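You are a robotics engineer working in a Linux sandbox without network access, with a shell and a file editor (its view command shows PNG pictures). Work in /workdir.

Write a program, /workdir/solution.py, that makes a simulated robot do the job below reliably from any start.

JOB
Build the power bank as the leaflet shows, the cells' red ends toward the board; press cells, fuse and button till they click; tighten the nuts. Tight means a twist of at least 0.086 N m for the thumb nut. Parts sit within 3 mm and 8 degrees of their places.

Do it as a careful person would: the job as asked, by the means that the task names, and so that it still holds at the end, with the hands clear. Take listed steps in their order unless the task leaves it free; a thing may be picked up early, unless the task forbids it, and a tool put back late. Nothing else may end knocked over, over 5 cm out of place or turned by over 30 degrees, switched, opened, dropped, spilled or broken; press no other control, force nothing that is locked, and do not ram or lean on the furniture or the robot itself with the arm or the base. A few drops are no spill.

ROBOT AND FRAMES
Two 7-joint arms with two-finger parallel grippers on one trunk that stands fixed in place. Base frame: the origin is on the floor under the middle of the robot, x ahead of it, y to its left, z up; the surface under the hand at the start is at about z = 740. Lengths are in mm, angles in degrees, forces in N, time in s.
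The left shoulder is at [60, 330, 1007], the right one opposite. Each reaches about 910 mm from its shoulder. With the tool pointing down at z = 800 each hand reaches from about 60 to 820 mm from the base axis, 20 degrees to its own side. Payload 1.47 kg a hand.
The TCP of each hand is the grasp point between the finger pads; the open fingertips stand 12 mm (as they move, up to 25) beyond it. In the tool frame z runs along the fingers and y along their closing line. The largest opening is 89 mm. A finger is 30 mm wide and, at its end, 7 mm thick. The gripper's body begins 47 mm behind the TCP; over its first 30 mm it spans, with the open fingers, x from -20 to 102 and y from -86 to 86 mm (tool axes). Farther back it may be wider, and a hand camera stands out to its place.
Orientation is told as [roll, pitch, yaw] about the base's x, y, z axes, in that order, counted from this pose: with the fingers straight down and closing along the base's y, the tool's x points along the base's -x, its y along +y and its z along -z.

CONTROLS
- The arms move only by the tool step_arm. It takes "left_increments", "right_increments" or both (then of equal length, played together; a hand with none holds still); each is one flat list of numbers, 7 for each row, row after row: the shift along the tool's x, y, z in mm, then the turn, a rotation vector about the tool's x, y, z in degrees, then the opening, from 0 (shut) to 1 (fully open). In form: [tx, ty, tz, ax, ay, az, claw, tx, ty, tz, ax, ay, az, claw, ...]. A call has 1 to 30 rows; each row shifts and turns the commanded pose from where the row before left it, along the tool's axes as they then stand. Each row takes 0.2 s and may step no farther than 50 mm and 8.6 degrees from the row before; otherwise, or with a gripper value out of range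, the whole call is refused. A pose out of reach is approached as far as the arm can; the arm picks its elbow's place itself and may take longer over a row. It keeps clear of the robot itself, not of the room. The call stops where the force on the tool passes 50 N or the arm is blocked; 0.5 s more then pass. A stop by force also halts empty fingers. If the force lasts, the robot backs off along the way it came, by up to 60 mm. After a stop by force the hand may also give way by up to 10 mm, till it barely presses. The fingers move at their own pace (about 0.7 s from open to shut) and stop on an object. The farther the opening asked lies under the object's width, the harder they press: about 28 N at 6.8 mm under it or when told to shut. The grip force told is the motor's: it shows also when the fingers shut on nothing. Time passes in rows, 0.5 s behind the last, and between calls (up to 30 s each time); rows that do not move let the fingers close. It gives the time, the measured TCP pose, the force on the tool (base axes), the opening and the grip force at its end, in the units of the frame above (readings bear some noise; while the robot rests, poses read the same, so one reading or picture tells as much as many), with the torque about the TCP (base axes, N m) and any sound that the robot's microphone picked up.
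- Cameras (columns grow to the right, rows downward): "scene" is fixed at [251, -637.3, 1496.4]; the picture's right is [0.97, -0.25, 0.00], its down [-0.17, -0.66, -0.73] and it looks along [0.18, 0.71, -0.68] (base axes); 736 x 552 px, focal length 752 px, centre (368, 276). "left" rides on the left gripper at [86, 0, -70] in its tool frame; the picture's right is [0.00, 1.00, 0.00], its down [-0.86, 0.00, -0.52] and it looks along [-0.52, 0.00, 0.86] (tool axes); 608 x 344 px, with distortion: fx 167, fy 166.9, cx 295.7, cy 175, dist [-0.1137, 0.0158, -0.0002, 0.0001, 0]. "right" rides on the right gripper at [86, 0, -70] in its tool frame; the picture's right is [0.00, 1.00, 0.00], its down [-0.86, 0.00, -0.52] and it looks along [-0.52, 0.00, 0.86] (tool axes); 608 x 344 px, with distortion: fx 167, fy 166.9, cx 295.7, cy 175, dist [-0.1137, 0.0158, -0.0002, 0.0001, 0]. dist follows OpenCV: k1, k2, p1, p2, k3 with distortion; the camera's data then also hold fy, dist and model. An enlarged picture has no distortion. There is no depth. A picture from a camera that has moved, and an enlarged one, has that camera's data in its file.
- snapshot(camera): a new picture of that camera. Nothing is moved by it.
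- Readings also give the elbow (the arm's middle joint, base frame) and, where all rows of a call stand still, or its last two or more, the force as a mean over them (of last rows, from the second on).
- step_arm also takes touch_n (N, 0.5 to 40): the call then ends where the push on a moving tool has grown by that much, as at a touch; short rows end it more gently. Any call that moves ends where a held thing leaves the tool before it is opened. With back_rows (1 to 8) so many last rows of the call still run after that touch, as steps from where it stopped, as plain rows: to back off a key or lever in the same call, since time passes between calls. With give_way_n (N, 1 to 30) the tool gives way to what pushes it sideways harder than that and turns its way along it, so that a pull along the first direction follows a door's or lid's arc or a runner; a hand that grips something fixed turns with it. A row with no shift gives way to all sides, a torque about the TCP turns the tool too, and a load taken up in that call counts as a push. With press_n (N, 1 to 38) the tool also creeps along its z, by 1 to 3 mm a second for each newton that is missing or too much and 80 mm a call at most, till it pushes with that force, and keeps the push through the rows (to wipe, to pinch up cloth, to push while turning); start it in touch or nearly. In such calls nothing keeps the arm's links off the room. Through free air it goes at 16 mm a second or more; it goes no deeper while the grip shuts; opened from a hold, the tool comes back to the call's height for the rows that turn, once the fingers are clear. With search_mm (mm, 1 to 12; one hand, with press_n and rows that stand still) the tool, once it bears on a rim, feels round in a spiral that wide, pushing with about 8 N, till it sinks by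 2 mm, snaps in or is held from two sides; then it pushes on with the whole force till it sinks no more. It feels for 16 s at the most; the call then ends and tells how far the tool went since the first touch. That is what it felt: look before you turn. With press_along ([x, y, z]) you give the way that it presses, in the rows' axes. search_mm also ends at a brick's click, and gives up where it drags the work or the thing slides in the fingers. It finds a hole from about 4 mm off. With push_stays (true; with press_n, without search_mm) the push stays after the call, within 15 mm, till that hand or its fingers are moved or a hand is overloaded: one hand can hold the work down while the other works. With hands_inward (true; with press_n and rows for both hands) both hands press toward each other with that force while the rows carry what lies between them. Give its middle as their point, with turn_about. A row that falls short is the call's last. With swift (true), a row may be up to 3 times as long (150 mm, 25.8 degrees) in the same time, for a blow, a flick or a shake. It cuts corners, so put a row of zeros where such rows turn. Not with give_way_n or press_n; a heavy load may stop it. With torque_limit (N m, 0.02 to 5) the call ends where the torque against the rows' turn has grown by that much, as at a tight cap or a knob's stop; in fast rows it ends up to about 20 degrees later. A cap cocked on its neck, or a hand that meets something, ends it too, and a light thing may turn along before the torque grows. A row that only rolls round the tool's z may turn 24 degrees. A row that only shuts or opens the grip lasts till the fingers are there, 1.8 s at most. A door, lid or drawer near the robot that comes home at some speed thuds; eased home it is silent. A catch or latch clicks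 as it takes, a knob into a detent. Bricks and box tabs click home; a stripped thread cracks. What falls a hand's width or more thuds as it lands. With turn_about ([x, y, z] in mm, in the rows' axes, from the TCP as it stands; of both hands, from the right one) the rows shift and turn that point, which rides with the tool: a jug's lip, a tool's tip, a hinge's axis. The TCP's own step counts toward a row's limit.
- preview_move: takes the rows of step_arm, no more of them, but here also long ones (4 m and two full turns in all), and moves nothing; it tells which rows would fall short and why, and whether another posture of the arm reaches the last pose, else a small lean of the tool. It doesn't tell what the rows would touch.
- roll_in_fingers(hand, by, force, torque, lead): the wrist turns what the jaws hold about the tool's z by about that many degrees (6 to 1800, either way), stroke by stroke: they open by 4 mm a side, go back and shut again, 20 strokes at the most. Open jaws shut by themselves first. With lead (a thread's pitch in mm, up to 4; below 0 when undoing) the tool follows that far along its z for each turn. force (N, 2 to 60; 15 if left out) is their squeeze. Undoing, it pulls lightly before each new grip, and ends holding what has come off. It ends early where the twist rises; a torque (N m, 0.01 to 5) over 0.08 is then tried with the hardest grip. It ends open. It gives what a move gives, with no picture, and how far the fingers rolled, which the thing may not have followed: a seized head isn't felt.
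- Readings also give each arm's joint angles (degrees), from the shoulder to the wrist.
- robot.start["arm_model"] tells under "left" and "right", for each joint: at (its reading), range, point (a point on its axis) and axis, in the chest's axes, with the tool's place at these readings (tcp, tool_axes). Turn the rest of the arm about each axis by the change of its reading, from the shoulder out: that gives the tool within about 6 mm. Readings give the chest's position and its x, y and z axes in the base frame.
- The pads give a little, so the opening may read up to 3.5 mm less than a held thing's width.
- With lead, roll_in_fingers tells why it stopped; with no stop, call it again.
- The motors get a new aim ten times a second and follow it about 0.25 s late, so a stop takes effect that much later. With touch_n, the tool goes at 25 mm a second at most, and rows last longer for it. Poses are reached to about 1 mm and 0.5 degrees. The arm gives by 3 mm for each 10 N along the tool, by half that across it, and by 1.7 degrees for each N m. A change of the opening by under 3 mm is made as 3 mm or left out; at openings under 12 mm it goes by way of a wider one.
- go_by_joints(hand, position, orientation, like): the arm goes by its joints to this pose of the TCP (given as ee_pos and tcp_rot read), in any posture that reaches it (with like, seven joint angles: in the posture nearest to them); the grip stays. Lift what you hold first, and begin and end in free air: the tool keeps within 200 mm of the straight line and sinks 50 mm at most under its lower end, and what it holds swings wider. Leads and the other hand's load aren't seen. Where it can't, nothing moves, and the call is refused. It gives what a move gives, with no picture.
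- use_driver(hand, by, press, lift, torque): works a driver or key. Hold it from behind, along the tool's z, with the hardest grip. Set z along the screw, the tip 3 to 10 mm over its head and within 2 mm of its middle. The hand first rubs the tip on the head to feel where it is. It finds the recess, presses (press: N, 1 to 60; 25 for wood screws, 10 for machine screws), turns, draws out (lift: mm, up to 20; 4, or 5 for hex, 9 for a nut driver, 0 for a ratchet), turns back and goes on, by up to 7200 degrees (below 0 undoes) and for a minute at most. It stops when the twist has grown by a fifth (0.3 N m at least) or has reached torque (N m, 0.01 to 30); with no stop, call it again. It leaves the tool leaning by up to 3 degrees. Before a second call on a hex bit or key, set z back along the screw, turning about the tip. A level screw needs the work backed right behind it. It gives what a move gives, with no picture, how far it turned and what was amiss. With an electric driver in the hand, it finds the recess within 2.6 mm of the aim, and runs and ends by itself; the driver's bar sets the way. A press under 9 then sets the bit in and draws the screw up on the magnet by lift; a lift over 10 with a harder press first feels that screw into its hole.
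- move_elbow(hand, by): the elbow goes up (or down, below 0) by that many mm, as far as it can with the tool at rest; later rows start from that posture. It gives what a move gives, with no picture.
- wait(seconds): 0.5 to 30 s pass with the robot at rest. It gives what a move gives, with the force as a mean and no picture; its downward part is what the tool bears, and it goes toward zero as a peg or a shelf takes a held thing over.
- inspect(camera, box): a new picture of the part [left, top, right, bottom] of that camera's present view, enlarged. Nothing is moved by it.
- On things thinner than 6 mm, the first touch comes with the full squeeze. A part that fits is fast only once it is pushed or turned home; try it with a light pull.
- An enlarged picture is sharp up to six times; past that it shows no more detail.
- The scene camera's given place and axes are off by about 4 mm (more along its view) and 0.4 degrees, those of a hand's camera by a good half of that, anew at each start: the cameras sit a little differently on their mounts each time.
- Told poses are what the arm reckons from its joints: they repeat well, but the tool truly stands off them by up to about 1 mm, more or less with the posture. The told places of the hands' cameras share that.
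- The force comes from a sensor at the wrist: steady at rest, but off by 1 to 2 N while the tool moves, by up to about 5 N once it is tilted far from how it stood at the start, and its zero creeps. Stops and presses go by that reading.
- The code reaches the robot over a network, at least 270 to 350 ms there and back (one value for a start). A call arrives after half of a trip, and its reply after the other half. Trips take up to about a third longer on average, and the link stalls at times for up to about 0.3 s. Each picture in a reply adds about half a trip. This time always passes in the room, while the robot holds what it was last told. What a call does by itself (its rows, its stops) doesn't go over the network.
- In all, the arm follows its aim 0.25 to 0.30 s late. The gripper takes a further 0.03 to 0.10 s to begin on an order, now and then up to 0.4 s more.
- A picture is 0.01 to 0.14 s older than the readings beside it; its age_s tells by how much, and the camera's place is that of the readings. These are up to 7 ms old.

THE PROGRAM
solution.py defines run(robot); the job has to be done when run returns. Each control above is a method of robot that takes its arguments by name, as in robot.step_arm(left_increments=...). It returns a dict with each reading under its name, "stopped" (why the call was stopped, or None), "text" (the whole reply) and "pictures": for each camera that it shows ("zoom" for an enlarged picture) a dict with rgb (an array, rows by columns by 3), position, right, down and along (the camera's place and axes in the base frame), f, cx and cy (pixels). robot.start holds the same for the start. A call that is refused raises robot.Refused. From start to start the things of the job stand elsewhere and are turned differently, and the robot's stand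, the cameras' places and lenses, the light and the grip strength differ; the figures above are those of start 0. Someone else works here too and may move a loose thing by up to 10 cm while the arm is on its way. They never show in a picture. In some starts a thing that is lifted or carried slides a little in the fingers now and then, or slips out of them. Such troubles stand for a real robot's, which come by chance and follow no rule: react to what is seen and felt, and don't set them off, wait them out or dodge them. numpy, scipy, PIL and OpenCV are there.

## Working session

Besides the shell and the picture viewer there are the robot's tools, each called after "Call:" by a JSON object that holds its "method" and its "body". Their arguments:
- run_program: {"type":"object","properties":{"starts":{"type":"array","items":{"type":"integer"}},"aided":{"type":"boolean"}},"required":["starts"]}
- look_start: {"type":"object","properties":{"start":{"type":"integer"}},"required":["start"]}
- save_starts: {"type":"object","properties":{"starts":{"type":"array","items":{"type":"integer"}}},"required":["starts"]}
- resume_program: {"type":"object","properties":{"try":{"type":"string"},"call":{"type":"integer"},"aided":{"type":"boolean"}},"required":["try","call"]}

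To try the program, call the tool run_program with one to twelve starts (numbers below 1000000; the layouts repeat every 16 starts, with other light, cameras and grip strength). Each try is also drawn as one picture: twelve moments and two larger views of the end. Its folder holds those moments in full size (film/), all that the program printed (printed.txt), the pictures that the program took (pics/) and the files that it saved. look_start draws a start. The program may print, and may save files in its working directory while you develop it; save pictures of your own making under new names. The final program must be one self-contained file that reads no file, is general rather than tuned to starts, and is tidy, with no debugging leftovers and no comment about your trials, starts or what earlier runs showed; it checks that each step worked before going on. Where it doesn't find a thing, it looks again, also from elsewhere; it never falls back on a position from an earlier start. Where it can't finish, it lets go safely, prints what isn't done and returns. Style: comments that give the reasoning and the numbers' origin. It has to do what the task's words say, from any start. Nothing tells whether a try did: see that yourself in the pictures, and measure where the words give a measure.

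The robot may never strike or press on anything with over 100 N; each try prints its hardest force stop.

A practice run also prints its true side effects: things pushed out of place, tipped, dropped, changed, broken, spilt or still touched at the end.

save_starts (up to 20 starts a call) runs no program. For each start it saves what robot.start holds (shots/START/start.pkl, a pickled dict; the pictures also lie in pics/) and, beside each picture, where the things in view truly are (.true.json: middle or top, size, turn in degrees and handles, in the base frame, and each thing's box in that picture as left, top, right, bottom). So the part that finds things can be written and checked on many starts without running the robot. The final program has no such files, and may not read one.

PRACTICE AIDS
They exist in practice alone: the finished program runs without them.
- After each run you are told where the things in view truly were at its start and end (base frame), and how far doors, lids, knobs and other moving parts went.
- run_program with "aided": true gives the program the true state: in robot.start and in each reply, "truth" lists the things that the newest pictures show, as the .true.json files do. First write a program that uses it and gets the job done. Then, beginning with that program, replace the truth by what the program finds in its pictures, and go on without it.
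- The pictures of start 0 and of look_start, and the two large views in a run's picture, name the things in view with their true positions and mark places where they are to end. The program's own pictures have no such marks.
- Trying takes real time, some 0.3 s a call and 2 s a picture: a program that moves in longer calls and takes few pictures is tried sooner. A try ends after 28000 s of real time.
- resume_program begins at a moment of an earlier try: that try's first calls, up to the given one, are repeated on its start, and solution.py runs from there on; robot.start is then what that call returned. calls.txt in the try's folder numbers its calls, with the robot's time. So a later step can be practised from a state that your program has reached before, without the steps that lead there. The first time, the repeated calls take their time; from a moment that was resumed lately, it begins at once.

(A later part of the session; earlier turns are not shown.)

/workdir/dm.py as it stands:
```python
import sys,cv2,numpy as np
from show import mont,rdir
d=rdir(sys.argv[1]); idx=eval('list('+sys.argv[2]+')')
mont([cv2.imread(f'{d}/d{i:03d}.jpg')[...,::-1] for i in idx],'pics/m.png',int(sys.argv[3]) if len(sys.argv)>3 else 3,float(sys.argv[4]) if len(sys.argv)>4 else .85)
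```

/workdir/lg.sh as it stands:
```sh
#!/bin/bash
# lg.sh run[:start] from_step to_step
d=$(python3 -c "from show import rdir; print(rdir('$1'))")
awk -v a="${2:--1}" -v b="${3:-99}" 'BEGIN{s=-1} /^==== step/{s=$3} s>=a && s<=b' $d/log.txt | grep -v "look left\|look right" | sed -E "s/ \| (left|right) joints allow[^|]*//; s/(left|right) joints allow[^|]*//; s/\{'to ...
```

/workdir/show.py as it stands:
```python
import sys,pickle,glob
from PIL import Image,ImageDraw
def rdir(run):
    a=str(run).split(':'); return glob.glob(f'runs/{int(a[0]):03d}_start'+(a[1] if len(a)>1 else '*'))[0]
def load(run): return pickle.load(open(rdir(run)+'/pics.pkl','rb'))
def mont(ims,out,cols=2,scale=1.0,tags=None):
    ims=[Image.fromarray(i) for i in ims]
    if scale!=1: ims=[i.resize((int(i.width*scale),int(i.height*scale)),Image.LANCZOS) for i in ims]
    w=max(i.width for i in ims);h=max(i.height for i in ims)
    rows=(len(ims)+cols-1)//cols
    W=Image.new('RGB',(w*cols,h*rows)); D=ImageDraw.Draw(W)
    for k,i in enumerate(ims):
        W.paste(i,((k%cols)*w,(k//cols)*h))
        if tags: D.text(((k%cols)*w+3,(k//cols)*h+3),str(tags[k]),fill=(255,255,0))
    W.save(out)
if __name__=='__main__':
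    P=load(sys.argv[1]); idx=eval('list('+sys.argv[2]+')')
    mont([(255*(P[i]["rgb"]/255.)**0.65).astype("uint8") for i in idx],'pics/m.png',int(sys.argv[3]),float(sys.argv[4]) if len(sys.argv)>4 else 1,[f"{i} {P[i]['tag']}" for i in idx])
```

```bash
cd /workdir; for s in 33 32 36 37 34 29; do W=330 ./lg.sh 30:$s 3 5 | grep -A4 "lowered" | grep "lowered\|press_n\|roll_in" | sed -E "s/'press_along': \[[^]]*\]//; s/\{'by[^}]*\}//" | cut -c1-200; done
```

```text
  @ lowered 3.87 [-0.54  0.23 -3.87] 
#199 t439.4 r 30 {'press_n': 4 } [538.8 -198.3 813.9] [0.1 -0.3 75.3] F [-1.3 0.4 3.6] w 15.9 J3 -49 J7 100 
#200 t465.6 r roll_in_fingers  [538.1 -198.6 813.9] [-0.5 -0.2 135.0] F [-0.4 -0.1 -0.4] w 24.8 J3 -27 J7 50 fingers rolled: 300.0 | strokes: 3
  @ lowered 3.88 [-0.33  0.34 -3.88] 
#219 t504.8 r 30 {'press_n': 4 } [577.5 10.1 812.3] [0.0 -0.2 90.1] F [-1.3 0.6 4.3] w 15.9 J3 -30 J7 109 
#220 t530.6 r roll_in_fingers  [577.6 9.7 811.6] [0.3 -0.5 149.9] F [-0.5 0.1 -1.0] w 24.8 J3 -12 J7 58 fingers rolled: 300.0 | strokes: 3
  @ lowered 4.36 [-0.65 -0.4  -4.36] 
#239 t569.8 r 30 {'press_n': 4 } [577.6 -198.3 812.1] [0.0 0.0 75.1] F [-1.9 -0.7 4.6] w 14.9 J3 -29 J7 107 
#240 t596.3 r roll_in_fingers  [577.1 -197.3 811.5] [0.4 -0.2 134.9] F [-0.5 0.0 -0.5] w 24.0 J3 -13 J7 54 fingers rolled: 300.0 | strokes: 3
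  @ lowered 4.06 [-0.35  0.34 -4.06] 
#180 t399.1 l 30 {'press_n': 4 } [388.1 -48.4 812.9] [0.0 -0.1 14.5] F [-0.8 1.0 4.5] w 14.9 J3 52 J7 -94 
#181 t424.7 l roll_in_fingers  [387.6 -48.6 812.2] [0.0 -0.2 74.6] F [0.3 -0.5 -0.3] w 24.0 J3 37 J7 -42 fingers rolled: 300.0 | strokes: 3
  @ lowered 6.81 [-0.13 -0.57 -6.81] 
#200 t473.0 l 2 {'press_n': 6  'search_mm': 2} [426.4 158.7 813.3] [-0.1 0.1 -90.7] F [0.7 -0.9 0.1] w 14.9 J3 38 J7 118 | the left tool went since the first touch: [-0.1 -1.6 -3.1] | stopped in row 2
#201 t479.8 l 30 {'press_n': 4 } [426.7 158.6 812.6] [-0.1 -0.2 29.1] F [-0.5 -0.1 3.5] w 14.9 J3 50 J7 -120 
#202 t510.5 l roll_in_fingers  [427.3 159.6 812.1] [0.1 -0.3 -72.9] F [0.2 -0.4 -0.6] w 16.1 J3 96 J7 -176 fingers rolled: 79.0 | strokes: 6 | stopped: the arm has no room for the strokes
  @ lowered 3.78 [-0.91  0.47 -3.78] 
#245 t630.7 l 30 {'press_n': 4 } [426.9 -48.6 812.2] [0.4 -0.2 14.5] F [0.2 -2.0 2.9] w 15.1 J3 48 J7 -98 
#246 t656.5 l roll_in_fingers  [427.7 -47.8 811.5] [0.3 -0.7 74.7] F [0.0 -0.3 -1.0] w 24.0 J3 33 J7 -45 fingers rolled: 300.0 | strokes: 3
  @ lowered 5.27 [ 0.18 -0.05 -5.27] 
#211 t487.8 l 2 {'press_n': 6  'search_mm': 2} [389.6 -149.1 813.6] [0.1 -0.2 -123.5] F [-0.6 0.2 0.1] w 15.2 J3 1 J7 112 | the left tool went since the first touch: [0.9 0.5 -0.7] | stopped in row 2 
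#212 t494.7 l 30 {'press_n': 4 } [389.0 -149.4 813.0] [0.0 0.3 -3.2] F [-2.3 0.9 3.1] w 14.9 J3 44 J7 -107 
#213 t520.0 l roll_in_fingers  [389.0 -148.9 813.0] [0.0 0.5 56.7] F [-0.2 -0.5 0.5] w 24.1 J3 32 J7 -53 fingers rolled: 300.0 | strokes: 3
  @ lowered 4.56 [-0.57 -0.45 -4.56] 
#232 t560.6 l 30 {'press_n': 4 } [427.5 59.3 812.9] [0.1 -0.3 29.6] F [-2.1 -2.3 3.6] w 15.8 J3 30 J7 -106 
#233 t586.7 l roll_in_fingers  [428.5 59.6 812.3] [0.0 -0.6 89.4] F [0.0 -0.1 0.2] w 24.8 J3 30 J7 -46 fingers rolled: 300.0 | strokes: 3
  @ lowered 4.91 [-0.36 -0.18 -4.91] 
#252 t626.5 l 30 {'press_n': 4 } [428.2 -148.5 814.0] [0.0 -0.1 14.6] F [-1.0 -0.5 5.3] w 14.9 J3 41 J7 -94 
#253 t651.9 l roll_in_fingers  [427.0 -149.6 813.6] [0.4 -0.3 74.7] F [0.2 0.2 0.2] w 24.1 J3 27 J7 -40 fingers rolled: 300.0 | strokes: 3
  @ lowered 4.96 [-0.47 -0.18 -4.96] 
#144 t323.8 l 30 {'press_n': 4 } [389.6 -47.8 813.3] [0.0 -0.2 15.1] F [-0.5 1.0 2.7] w 14.8 J3 54 J7 -93 
#145 t349.7 l roll_in_fingers  [388.9 -47.2 812.1] [-0.3 -0.3 75.2] F [-0.5 -0.1 -0.2] w 23.9 J3 38 J7 -41 fingers rolled: 300.0 | strokes: 3
  @ lowered 4.71 [ 0.24  0.02 -4.71] 
#164 t396.5 r 30 {'press_n': 4 } [427.2 158.5 813.7] [-0.1 -0.1 119.7] F [2.5 -0.3 3.4] w 14.8 J3 -36 J7 96 
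#165 t422.1 r roll_in_fingers  [427.2 159.5 812.6] [-0.2 -0.5 179.6] F [0.8 0.0 0.7] w 23.9 J3 -12 J7 47 fingers rolled: 300.0 | strokes: 3
  @ lowered 4.74 [-0.4   0.15 -4.74] 
#187 t478.2 l 30 {'press_n': 4 } [428.4 -47.2 812.8] [0.0 0.0 15.0] F [-1.2 -1.5 4.2] w 14.8 J3 46 J7 -99 
#188 t505.1 l roll_in_fingers  [427.8 -47.6 811.8] [-0.1 -0.5 74.9] F [-0.6 -0.5 -0.2] w 23.9 J3 32 J7 -45 fingers rolled: 300.0 | strokes: 3
  @ lowered 3.75 [-0.01 -0.7  -3.75] 
#142 t319.7 r 30 {'press_n': 4 } [488.7 -99.3 813.1] [0.1 -0.2 90.2] F [-0.3 0.2 3.4] w 14.8 J3 2 J7 118 
#143 t345.1 r roll_in_fingers  [489.2 -99.1 812.3] [-0.3 -0.1 149.8] F [0.8 0.1 0.0] w 24.0 J3 8 J7 60 fingers rolled: 300.0 | strokes: 3
  @ lowered 3.88 [-0.46  0.33 -3.88] 
#162 t383.5 r 30 {'press_n': 4 } [528.1 109.6 812.2] [-0.2 -0.3 105.3] F [1.0 1.5 3.1] w 14.8 J3 -14 J7 111 
#163 t409.2 r roll_in_fingers  [528.1 109.5 811.6] [-0.3 -0.5 165.3] F [0.8 0.2 0.1] w 24.0 J3 -0 J7 57 fingers rolled: 300.0 | strokes: 3
  @ lowered 3.69 [-0.36  0.34 -3.69] 
#182 t449.6 r 30 {'press_n': 4 } [528.3 -97.6 813.4] [-0.3 -0.2 90.2] F [1.3 0.3 5.1] w 16.0 J3 -36 J7 101 
#183 t475.5 r roll_in_fingers  [527.5 -98.4 812.8] [-0.3 -0.1 149.8] F [0.8 0.4 -0.2] w 24.8 J3 -18 J7 49 fingers rolled: 300.0 | strokes: 3
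  @ lowered 2.79 [-1.12  0.57 -2.79] 
#235 t494.7 r 30 {'press_n': 4 } [538.6 -147.2 813.7] [-0.1 -0.3 75.5] F [0.2 1.0 3.3] w 14.8 J3 -12 J7 121 
#236 t520.7 r roll_in_fingers  [538.6 -148.9 813.7] [0.3 -0.4 135.2] F [-0.2 0.3 -0.3] w 24.1 J3 -18 J7 58 fingers rolled: 300.0 | strokes: 3
  @ lowered 3.86 [-0.76  0.14 -3.86] 
#255 t561.4 r 30 {'press_n': 4 } [577.5 60.4 814.4] [-0.1 -0.2 90.2] F [-0.4 0.6 3.8] w 14.8 J3 -35 J7 111 
#256 t586.8 r roll_in_fingers  [577.7 60.0 814.1] [0.1 -0.8 150.4] F [-0.3 0.7 -0.4] w 24.1 J3 -14 J7 60 fingers rolled: 300.0 | strokes: 3
  @ lowered 4.05 [-0.93  0.42 -4.05] 
#275 t627.1 r 30 {'press_n': 4 } [577.0 -149.8 812.3] [0.0 -0.3 75.0] F [-0.7 -3.6 5.2] w 14.8 J3 -30 J7 111 
#276 t653.0 r roll_in_fingers  [577.9 -149.7 811.8] [-0.3 -1.0 135.0] F [-0.3 0.6 -0.6] w 24.1 J3 -13 J7 57 fingers rolled: 300.0 | strokes: 3
```

```bash
cd /workdir; python3 dm.py 30:39 '[33,34,41,42,47,48,55,60]' 4 0.62; cp pics/m.png pics/m1.png; W=170 ./lg.sh 30:27 0 0 | grep -v "^#.*[rl] [0-9]*  \[" | head -24; W=170 ./lg.sh 30:31 0 0 | grep "@" | head -40;  W=170 ./lg.sh 30:31 0 0 | grep -B7 "slipped"
```

```text
==== step 0 circuit board call 35 t92.1 cpu 22
  @ spot circuit board [559.93 -64.47 741.18  -0.01  -0.04  96.18] 0.54 [d001]
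  @ spot circuit board [559.93 -64.47 741.18  -0.01  -0.04  96.18] 0.54 [d002]
  @ plan left seat 0.66 25.0 [563.89 -64.05 771.9 ] 6.18 
  @ measure [560.05 -64.59 741.41   0.4    0.31  96.62] [560.05 -64.6  741.4    0.41   0.31  96.65] 0.79 0.59 [d003]
  @ plan left seat 0.66 25.0 [564.27 -64.16 772.09] 6.65 
#43 t116.9 l 13 T3 [563.9 -64.0 772.8] [-0.2 0.5 6.7] F [-0.2 0.0 0.0] w 25.7 J3 43 J7 -115 
  @ SETBACK it slipped out of the fingers 
  @ spot circuit board [522.84  59.32 740.93   0.09   0.26 179.8 ] 0.57 [d004]
  @ spot circuit board [522.84  59.32 740.93   0.09   0.26 179.8 ] 0.57 [d005]
  @ plan left seat 0.14 25.0 [522.89  63.41 771.64] 89.8 
  @ measure [522.97  59.23 741.23   0.2    0.82 179.68] [522.97  59.22 741.25   0.2    0.86 179.66] 0.8 0.58 [d006]
  @ plan left seat 0.15 25.0 [523.06  63.51 771.93] 89.67 
#54 t142.9 l 13 T3 [523.3 63.6 776.3] [0.4 0.4 89.3] F [0.0 -0.2 0.1] w 24.5 J3 28 J7 -47 | stopped in row 11 (left hand): TOUCH
  @ SETBACK the fingers met something on the way down 
  @ spot circuit board [522.75  59.18 741.35  -0.21  -0.04 179.46] 0.64 [d007]
  @ spot circuit board [522.75  59.18 741.35  -0.21  -0.04 179.46] 0.64 [d008]
  @ plan left seat 6.15 25.0 [522.71  63.17 772.07] 89.46 [d009]
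  @ measure [523.02  59.21 741.63   0.2    0.95 179.65] [523.04  59.24 741.57   0.21   0.97 179.65] 0.81 0.58 [d010]
  @ plan left seat 6.15 25.0 [523.14  63.57 772.25] 89.65 [d011]
#63 t164.2 l 13 T3 [523.6 63.5 776.1] [0.4 0.5 89.9] F [-0.5 0.0 0.2] w 25.7 J3 30 J7 -45 | stopped in row 12 (left hand): TOUCH
  @ SETBACK the fingers met something on the way down 
  @ spot circuit board [522.71  59.34 740.98  -0.16  -0.01 179.61] 0.62 [d012]
  @ spot circuit board [522.71  59.34 740.98  -0.16  -0.01 179.61] 0.62 [d013]
  @ spot circuit board [596.12  44.36 740.67   0.02  -0.11  20.61] 0.46 [d001]
  @ spot circuit board [596.12  44.36 740.67   0.02  -0.11  20.61] 0.46 [d002]
  @ plan left seat 0.63 25.0 [597.48  40.6  771.39] -69.39 
  @ measure [595.92  44.42 740.5    0.09  -0.12  20.56] [595.89  44.45 740.57   0.11  -0.12  20.56] 0.69 0.58 [d003]
  @ plan left seat 0.63 25.0 [597.24  40.64 771.28] -69.44 
  @ SETBACK it slipped out of the fingers 
  @ spot circuit board [595.57  62.1  739.97  -0.01   0.02  -9.68] 0.15 [d004]
  @ spot circuit board [595.57  62.1  739.97  -0.01   0.02  -9.68] 0.15 [d005]
  @ spot circuit board [594.4   52.18 740.04   0.     0.02 171.89] 0.08 [d006]
  @ spot circuit board [594.4   52.18 740.04   0.     0.02 171.89] 0.08 [d007]
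  @ spot circuit board [597.18  73.35 739.8    0.01   0.01  -8.92] 0.14 [d008]
  @ spot circuit board [597.18  73.35 739.8    0.01   0.01  -8.92] 0.14 [d009]
  @ spot circuit board [597.73  65.29 740.57  -0.04  -0.03  81.34] 0.17 [d010]
  @ spot circuit board [597.73  65.29 740.57  -0.04  -0.03  81.34] 0.17 [d011]
  @ spot circuit board [589.7   58.84 740.56   0.01  -0.01 -98.83] 0.13 [d012]
  @ spot circuit board [589.7   58.84 740.56   0.01  -0.01 -98.83] 0.13 [d013]
  @ spot circuit board [598.28  69.93 740.54  -0.06  -0.05  81.96] 0.15 [d014]
  @ spot circuit board [598.28  69.93 740.54  -0.06  -0.05  81.96] 0.15 [d015]
  @ spot circuit board [593.12  60.2  740.64  -0.01  -0.05 164.06] 0.15 [d016]
  @ spot circuit board [593.12  60.2  740.64  -0.01  -0.05 164.06] 0.15 [d017]
  @ spot circuit board [595.34  53.05 740.45  -0.04  -0.02  80.22] 0.14 [d018]
  @ spot circuit board [595.34  53.05 740.45  -0.04  -0.02  80.22] 0.14 [d019]
  @ spot circuit board [593.27  60.33 740.49  -0.03  -0.05 163.91] 0.16 [d020]
  @ spot circuit board [593.27  60.33 740.49  -0.03  -0.05 163.91] 0.16 [d021]
  @ spot circuit board [590.6   69.   740.16   0.01  -0.01  81.45] 0.15 [d022]
  @ spot circuit board [590.6   69.   740.16   0.01  -0.01  81.45] 0.15 [d023]
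  @ measure [595.92  44.42 740.5    0.09  -0.12  20.56] [595.89  44.45 740.57   0.11  -0.12  20.56] 0.69 0.58 [d003]
  @ plan left seat 0.63 25.0 [597.24  40.64 771.28] -69.44 
#41 t108.5 l 1  [597.4 40.4 820.8] [0.1 -0.1 -69.5] F [0.1 -0.4 0.3] w 24.4 J3 2 J7 140 
#42 t112.2 l 14 T3 [597.5 41.0 772.2] [0.1 -0.1 -69.5] F [0.1 -0.6 0.4] w 24.4 J3 2 J7 140 
#43 t113.7 l 1  [597.4 40.4 772.3] [0.3 0.2 -69.5] F [-0.7 0.2 2.5] w 16.1 J3 1 J7 140 
#44 t115.6 l 4  [597.3 40.6 832.7] [0.2 0.1 -69.5] F [-0.2 -0.8 0.6] w 16.1 J3 3 J7 140 
#45 t117.2 l 15  [561.6 37.8 833.5] [0.5 0.2 -101.2] F [-0.5 0.0 0.3] w 0.0 J3 9 J7 113 | stopped in row 5 (left hand): the held thing left the tool; the commanded pose i
  @ SETBACK it slipped out of the fingers 
```

View /workdir/pics/m1.png

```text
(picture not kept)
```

```bash
cd /workdir; python3 dm.py 30:31 '[4,5]' 2 1.0; for d in runs/*; do [ -f $d/log.txt ] && awk -v d=$d '/^==== step/{s=$3" "$4} /left the tool|slipped out/{ if ($0 ~ /^#/) print d, s, substr($0,1,75)}' $d/log.txt; done | head -40
```

```text
runs/020_start0 1 contact #63 t153.1 r 3  [277.3, 134.3, 843.0] [-0.2, 0.0, 179.9] F [0.1, -0.2, -0.2
runs/029_start34 7 cell #230 t452.1 l 3  [536.8, -150.0, 827.2] [0.1, 0.2, 156.0] F [-0.2, 0.0, -1.
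runs/029_start34 8 cell #259 t504.4 l 14  [496.3, 45.1, 826.9] [0.2, -0.2, 172.3] F [0.0, 0.0, -0.8
runs/029_start36 3 cell #102 t224.3 r 13  [251.9, 90.4, 831.2] [0.0, 0.4, 179.9] F [-0.5, -0.5, -0.
runs/029_start36 4 cell #168 t354.3 r 3  [602.2, 12.2, 831.9] [-0.2, 0.4, 89.4] F [-0.1, -0.5, -0.9
runs/029_start36 4 cell #179 t380.6 r 24  [446.0, -48.3, 831.1] [0.0, 0.0, -114.9] F [0.3, -0.2, -0
runs/029_start38 10 fuse #314 t638.8 r 1  [737.3, -54.7, 768.7] [4.8, 5.1, -114.4] F [-1.0, 0.2, 2.8
runs/030_start27 0 circuit #46 t125.7 l 23  [522.6, 30.5, 833.1] [0.1, 0.0, 179.3] F [-0.2, -0.3, 0.3]
runs/030_start31 0 circuit #45 t117.2 l 15  [561.6, 37.8, 833.5] [0.5, 0.2, -101.2] F [-0.5, 0.0, 0.3]
runs/030_start38 1 fuse #131 t278.0 r 1  [756.5, -70.6, 767.9] [7.4, -6.3, -29.6] F [-0.1, 0.5, 0.7
```

View /workdir/pics/m.png

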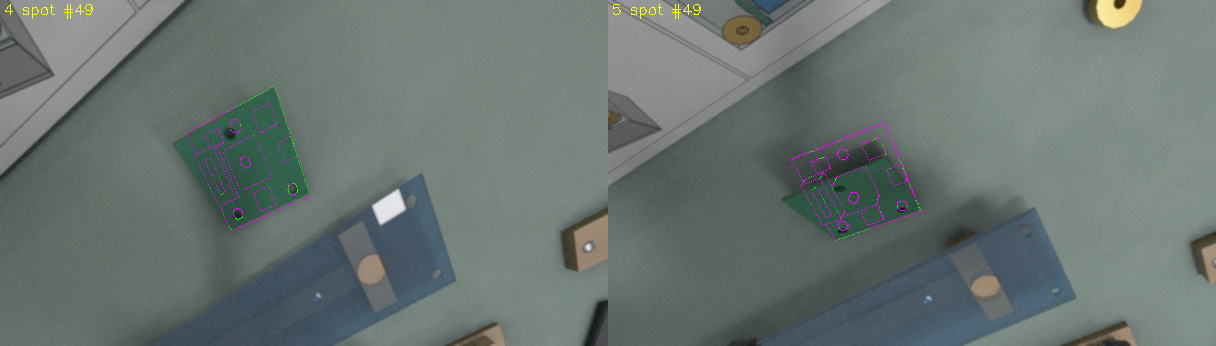

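```bash
cd /workdir; wc -l sol/*; cat sol/01_head.py; cat sol/02_models.py
```

```text
  108 sol/01_head.py
  165 sol/02_models.py
  362 sol/03_vision.py
  202 sol/04_arm.py
  312 sol/05_kit.py
   92 sol/06_bench.py
  605 sol/07_job.py
 1846 total
"""Build the power bank of the leaflet with two arms and their hand cameras.

Loose parts are found by colour in a top-down map, then measured by fitting a
small solid model to their edges in two close pictures. Before a part goes in,
one picture from just above measures both the case (it has play in its jig) and
the part in the fingers. Every step is felt and looked at afterwards, and a part
that was moved, has slid or has fallen is found and taken again.

Lengths are in mm, angles in degrees, forces in N. A pose is a 4 x 4 matrix.
"""
from contextlib import suppress
from copy import copy
from dataclasses import dataclass, field, replace
from functools import cache
from itertools import product

import cv2
import numpy as np
from scipy.spatial.transform import Rotation

TABLE_Z = 740.0  # from the task; refined by touch before anything is gripped
X, Y, UP = np.eye(3)


class Setback(Exception):
    """A step did not work out; the part is to be looked for and taken again."""


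class Dropped(Setback):
    """The part left the fingers at this place."""

    def __init__(self, place):
        super().__init__("it slipped out of the fingers")
        self.place = place


class Stuck(Exception):
    """The job cannot be carried on."""


# ---------------------------------------------------------------- geometry

def pose(position=(0, 0, 0), axes=np.eye(3)):
    T = np.eye(4)
    T[:3, :3], T[:3, 3] = axes, position
    return T


def turn(x=0.0, y=0.0, z=0.0):
    """The rotation with this rotation vector."""
    return Rotation.from_rotvec([x, y, z], degrees=True).as_matrix()


def rotation_vector(axes):
    return Rotation.from_matrix(axes).as_rotvec(degrees=True)


def at(x=0.0, y=0.0, z=0.0, yaw=0.0):
    return pose((x, y, z), turn(z=yaw))


def inverse(T):
    return pose(-T[:3, :3].T @ T[:3, 3], T[:3, :3].T)


def carry(T, points):
    return np.asarray(points, float) @ T[:3, :3].T + T[:3, 3]


def unit(v):
    v = np.asarray(v, float)
    return v / (np.linalg.norm(v, axis=-1, keepdims=True) + 1e-12)


def bearing(v):
    return np.degrees(np.arctan2(v[1], v[0]))


def wrap(angle):
    return (angle + 180) % 360 - 180


def span(a, b):
    """Distance in the plane of the table."""
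    return float(np.hypot(a[0] - b[0], a[1] - b[1]))


def frame(x, z):
    x, z = unit(x), unit(z)
    return np.stack([x, np.cross(z, x), z], 1)


DOWN = np.diag([-1.0, 1.0, -1.0])  # the tool's axes at roll, pitch and yaw 0


def tool_at(x, y, z, yaw):
    return pose((x, y, z), turn(z=yaw) @ DOWN)


def tool_yaw(T):
    return bearing(-T[:2, 0])


def nudged(T, step, axes=np.eye(3)):
    """T shifted by step[:3] and turned about its own origin by step[3:], along the given axes."""
    return pose(T[:3, 3] + axes @ step[:3], turn(*(axes @ step[3:])) @ T[:3, :3])


# ---------------------------------------------------------------- solid models

LYING_X = turn(y=90)  # takes a prism's own z axis to x
LYING_Y = turn(x=90)  # takes it to -y, and the prism's y to z


@dataclass
class Prism:
    """A convex outline drawn out along z. With bottom == top it is a mark on a face."""
    outline: np.ndarray
    bottom: float
    top: float
    tint: str = None
    axes: np.ndarray = field(default_factory=lambda: np.eye(3))
    rounding: tuple = (0, 0)  # radii of the bottom and top edges

    def corners(self, z):
        return np.column_stack([self.outline, np.full(len(self.outline), z)]) @ self.axes.T

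    def normals(self):
        """Outward normals of the sides, the bottom and the top."""
        edge = np.roll(self.outline, -1, 0) - self.outline
        sides = unit(np.column_stack([edge[:, 1], -edge[:, 0], np.zeros(len(edge))]))
        return np.vstack([sides, -UP, UP]) @ self.axes.T


def box(x, y, z, tint=None, rounding=0):
    (x0, x1), (y0, y1) = sorted(x), sorted(y)
    return Prism(np.array([[x0, y0], [x1, y0], [x1, y1], [x0, y1]], float), *z, tint, rounding=(rounding, rounding))


def rod(x, y, diameter, z, tint=None, axes=np.eye(3), rounding=(0, 0)):
    angles = np.arange(28) * 2 * np.pi / 28
    outline = np.column_stack([np.cos(angles), np.sin(angles)]) * diameter / 2 + [x, y]
    return Prism(outline, *z, tint, axes, rounding)


def about(middle, size):
    return middle - size / 2, middle + size / 2


class Model:
    """Prisms, with points sampled along their edges (those above z = lowest) for fitting to pictures."""

    def __init__(self, prisms, spacing=1.0, lowest=-np.inf):
        self.solids, self.colours = [p for p in prisms if p.top > p.bottom], {p.tint for p in prisms}
        self.corners = np.vstack([p.corners(z) for p in self.solids for z in (p.bottom, p.top)])
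        self.planes = np.vstack([p.normals() for p in self.solids])
        self.offsets = np.concatenate([
            (p.normals() @ np.vstack([p.corners(p.bottom), p.corners(p.top)]).T).max(1) for p in self.solids])
        self.first_plane = np.cumsum([0] + [len(p.outline) + 2 for p in self.solids[:-1]])
        samples = []
        for prism in prisms:
            for start, end, face_a, face_b, smooth, radius in self.edges(prism):
                count = max(1, round(np.linalg.norm(end - start) / spacing))
                for t in (np.arange(count) + 0.5) / count:
                    samples.append((start + t * (end - start), unit(end - start), face_a, face_b, smooth, radius,
                                    TINTS.index(prism.tint) if prism.tint else -1))
        (self.points, self.tangents, self.face_a, self.face_b,
         self.smooth, self.radii, self.tints) = map(np.array, zip(*(s for s in samples if s[0][2] > lowest)))

    @staticmethod
    def edges(prism):
        low, high, normals = prism.corners(prism.bottom), prism.corners(prism.top), prism.normals()
        count = len(low)
        for i in range(count):
            j = (i + 1) % count
            if prism.top == prism.bottom:
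                yield high[i], high[j], normals[-1], normals[-1], False, 0
            else:
                yield low[i], low[j], normals[i], normals[-2], False, prism.rounding[0]
                yield high[i], high[j], normals[i], normals[-1], False, prism.rounding[1]
                yield low[j], high[j], normals[i], normals[j], count > 8, min(prism.rounding) * (count <= 8)

    def contains(self, points):
        return (np.maximum.reduceat(points @ self.planes.T - self.offsets, self.first_plane, 1) < 0).any(1)

    def hides(self, points, eye):
        """Which points lie behind or within a solid, seen from the eye (both in the model's frame)."""
        depth = points @ self.planes.T - self.offsets + 0.1  # the margin keeps a solid from hiding its own edges
        rate = (eye - points) @ self.planes.T
        cross = -depth / np.where(np.abs(rate) < 1e-9, 1e-9, rate)
        enter = np.maximum.reduceat(np.where(rate <= -1e-9, cross, 0), self.first_plane, 1)
        leave = np.minimum.reduceat(np.where(rate > -1e-9, cross, 1), self.first_plane, 1)
        return (np.maximum(enter, 0) < leave).any(1)


# The kit's measures, taken from enlarged pictures of its parts. The case's frame
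# stands on the table under its middle, with the board's end toward -y.
TINTS = ["table", "wood", "grey", "black", "green", "blue", "clear", "red", "orange", "brass"]
JIG_TOP, FLOOR, RIB_TOP, RIM, STUD_TOP = 7.0, 10.4, 19.2, 37.0, 49.0
CELL_D = 18.3
CELL_TOP = FLOOR + CELL_D
BOARD_Y, BOARD_Z = -74.5, 14.3
PLATE_Y = (-45.7, 24.2, 94.05)
BAY_X, BAY_Y = (-11.1, 11.1), (-10.75, 59.1)
STUDS = ((-19.5, -104.05), (19.5, 104.05), (19.5, -104.05), (-19.5, 104.05))  # crosswise, as nuts are tightened


def case_prisms():
    prisms = [box((-25, 25), (-109, 109), (JIG_TOP, FLOOR))]
    a, b, c = PLATE_Y  # the ribs leave 4 mm slots for the plates
    ribs = ((a - 4.8, a - 2), (a + 2, b - 2), (b + 2, c - 2), (c + 2, c + 4.8))
    prisms += [box((-1.4, 1.4), y, (FLOOR, RIB_TOP)) for y in ribs]
    for side in (-1, 1):
        prisms += [box((25.05 * side, 28 * side), (-112, 112), (JIG_TOP, RIM)),
                   box((-25, 25), (109.1 * side, 112 * side), (JIG_TOP, RIM))]
        prisms += [box((20.8 * side, 25.05 * side), y, (FLOOR, RIB_TOP)) for y in ribs]
        prisms += [box((14.1 * side, 25.05 * side), (99.1 * end, 109.1 * end), (FLOOR, RIM)) for end in (-1, 1)]
        for y, shift in ((y, shift) for y in BAY_Y for shift in (-8.75, 8.75)):  # the clamps' guides
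            prisms.append(box((22.1 * side, 25.05 * side), about(y + shift, 2.3), (RIB_TOP, 36)))
        for y in BAY_Y:  # the plus and minus signs
            prisms += [box(about(11.1 * side, 8.6), about(y - 23.4, 1.9), (FLOOR, FLOOR)),
                       box(about(11.1 * side, 1.9), about(y - 23.4, 8.6), (FLOOR, FLOOR)),
                       box(about(11.1 * side, 1.9), about(y + 23.15, 7.8), (FLOOR, FLOOR))]
    prisms += [rod(x, y, 4, (RIM, STUD_TOP - 0.8)) for x, y in STUDS]
    for x, y in ((0, -91), (16, -58), (-16, -58)):  # the board's pegs
        prisms += [rod(x, y, 8, (FLOOR, BOARD_Z)), rod(x, y, 4, (BOARD_Z, 19.2))]
    return prisms


CASE = Model(case_prisms(), 1.5)

# Each part's frame is at its middle, with z up as it sits in the power bank.
PLATE_PRISMS = [box((-24.5, 24.5), (-1.55, 1.55), (-12, 12), "green"),
                *(rod(x, -2.4, 10, (1.55, 1.55), axes=turn(z=face) @ LYING_Y) for x in BAY_X for face in (0, 180))]
PLATE, SLOTTED_PLATE = Model(PLATE_PRISMS), Model(PLATE_PRISMS, lowest=-1)  # a slot hides the lower half
CELL = Model([rod(0, 0, CELL_D, (-32.3, 24), "blue", LYING_X),  # a small nub at the red end makes up the 65 mm
              rod(0, 0, CELL_D, (24, 31), "red", LYING_X)])
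CLAMP = Model([box((-24.5, 24.5), (-7, 7), (-2.3, 2.3), "black"), box((-23.7, 23.7), (-6.2, 6.2), (-3.7, 3.7))])
BOARD = Model([  # its frame is at the middle of the card
    box((-22.5, 22.5), (-23.4, 23.4), (-1, 1), "green"),
    box((-8, 8), (-8, 8), (1, 13), rounding=1.6),                    # the switch
    rod(0, 0, 3.9, (13, 17.2), rounding=(0, 0.8)),                   # its stem
    box((-9.85, 11.85), (12.2, 21.95), (1, 8.8)),                    # the fuse's holder
    box(about(0.95, 15), about(17.1, 3.0), (8.8, 8.8)),              # its slot
    box(about(-0.8, 8.1), (-23.35, -16.5), (1, 4.1), rounding=1),    # the socket
    *(box(about(x, a), about(y, b), (1, 2))                          # the chips
      for x, y, a, b in ((14, -14.5, 8, 8.7), (-15.5, -0.5, 8.8, 8.9), (15.6, 11.5, 5.7, 6.9))),
    *(rod(x, y, 5, (1, 1)) for x, y in ((16.5, 0), (-16.5, 16), (-16.5, -16)))])
CAP = Model([rod(0, 0, 13, (-8, 8), "red", rounding=(0, 1.26))], 0.7)
BLADE = np.array([(5.5, -1), (10.3, -1), (11.9, -0.4), (11.9, 0.4), (10.3, 1), (5.5, 1)])  # from the side, tapered
FUSE = Model([box((-9.5, 9.5), (-2.6, 2.6), (-5.5, 5.5), "orange", 1.1),  # its frame is at the middle of the body
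              *(Prism(BLADE, *about(x, 5.2), axes=LYING_X) for x in (-4.4, 4.4))], 0.7)
COVER = Model([box((-112, 112), (-28, 28), (-2.5, 2.5), "clear"), rod(-BOARD_Y, 0, 16, (2.5, 2.5))], 2.0)
COLLAR = Model([rod(0, 0, 10, (-5.5, -3.7))], 0.7)
NUT = Model([rod(0, 0, 15.8, (-3.7, 5.5), "brass"), *COLLAR.solids, rod(0, 0, 4.65, (5.5, 5.5))], 0.7)


def fingertip(opening):
    """How far the fingertips stand beyond the TCP: they swing back as the fingers open."""
    return float(np.interp(opening, [0, 13, 26, 44, 56, 67, 89], [24.5, 25.2, 25.3, 23.7, 22.0, 19.5, 12.4]))


def fingers(opening):
    """The fingers in the tool's frame, a little oversize, as things that hide others."""
    tip, inner = fingertip(opening), opening / 2
    prisms = []
    for side in (-1, 1):
        prisms += [box((-16, 16), (side * inner, side * (inner + 9)), (tip - 20, tip + 0.5)),
                   box((-17, 17), (side * inner, side * (inner + 16)), (tip - 45, tip - 17)),
                   box((-17, 17), (side * inner, side * (inner + 40)), (-60, tip - 38))]
    return Model(prisms, 100)
```

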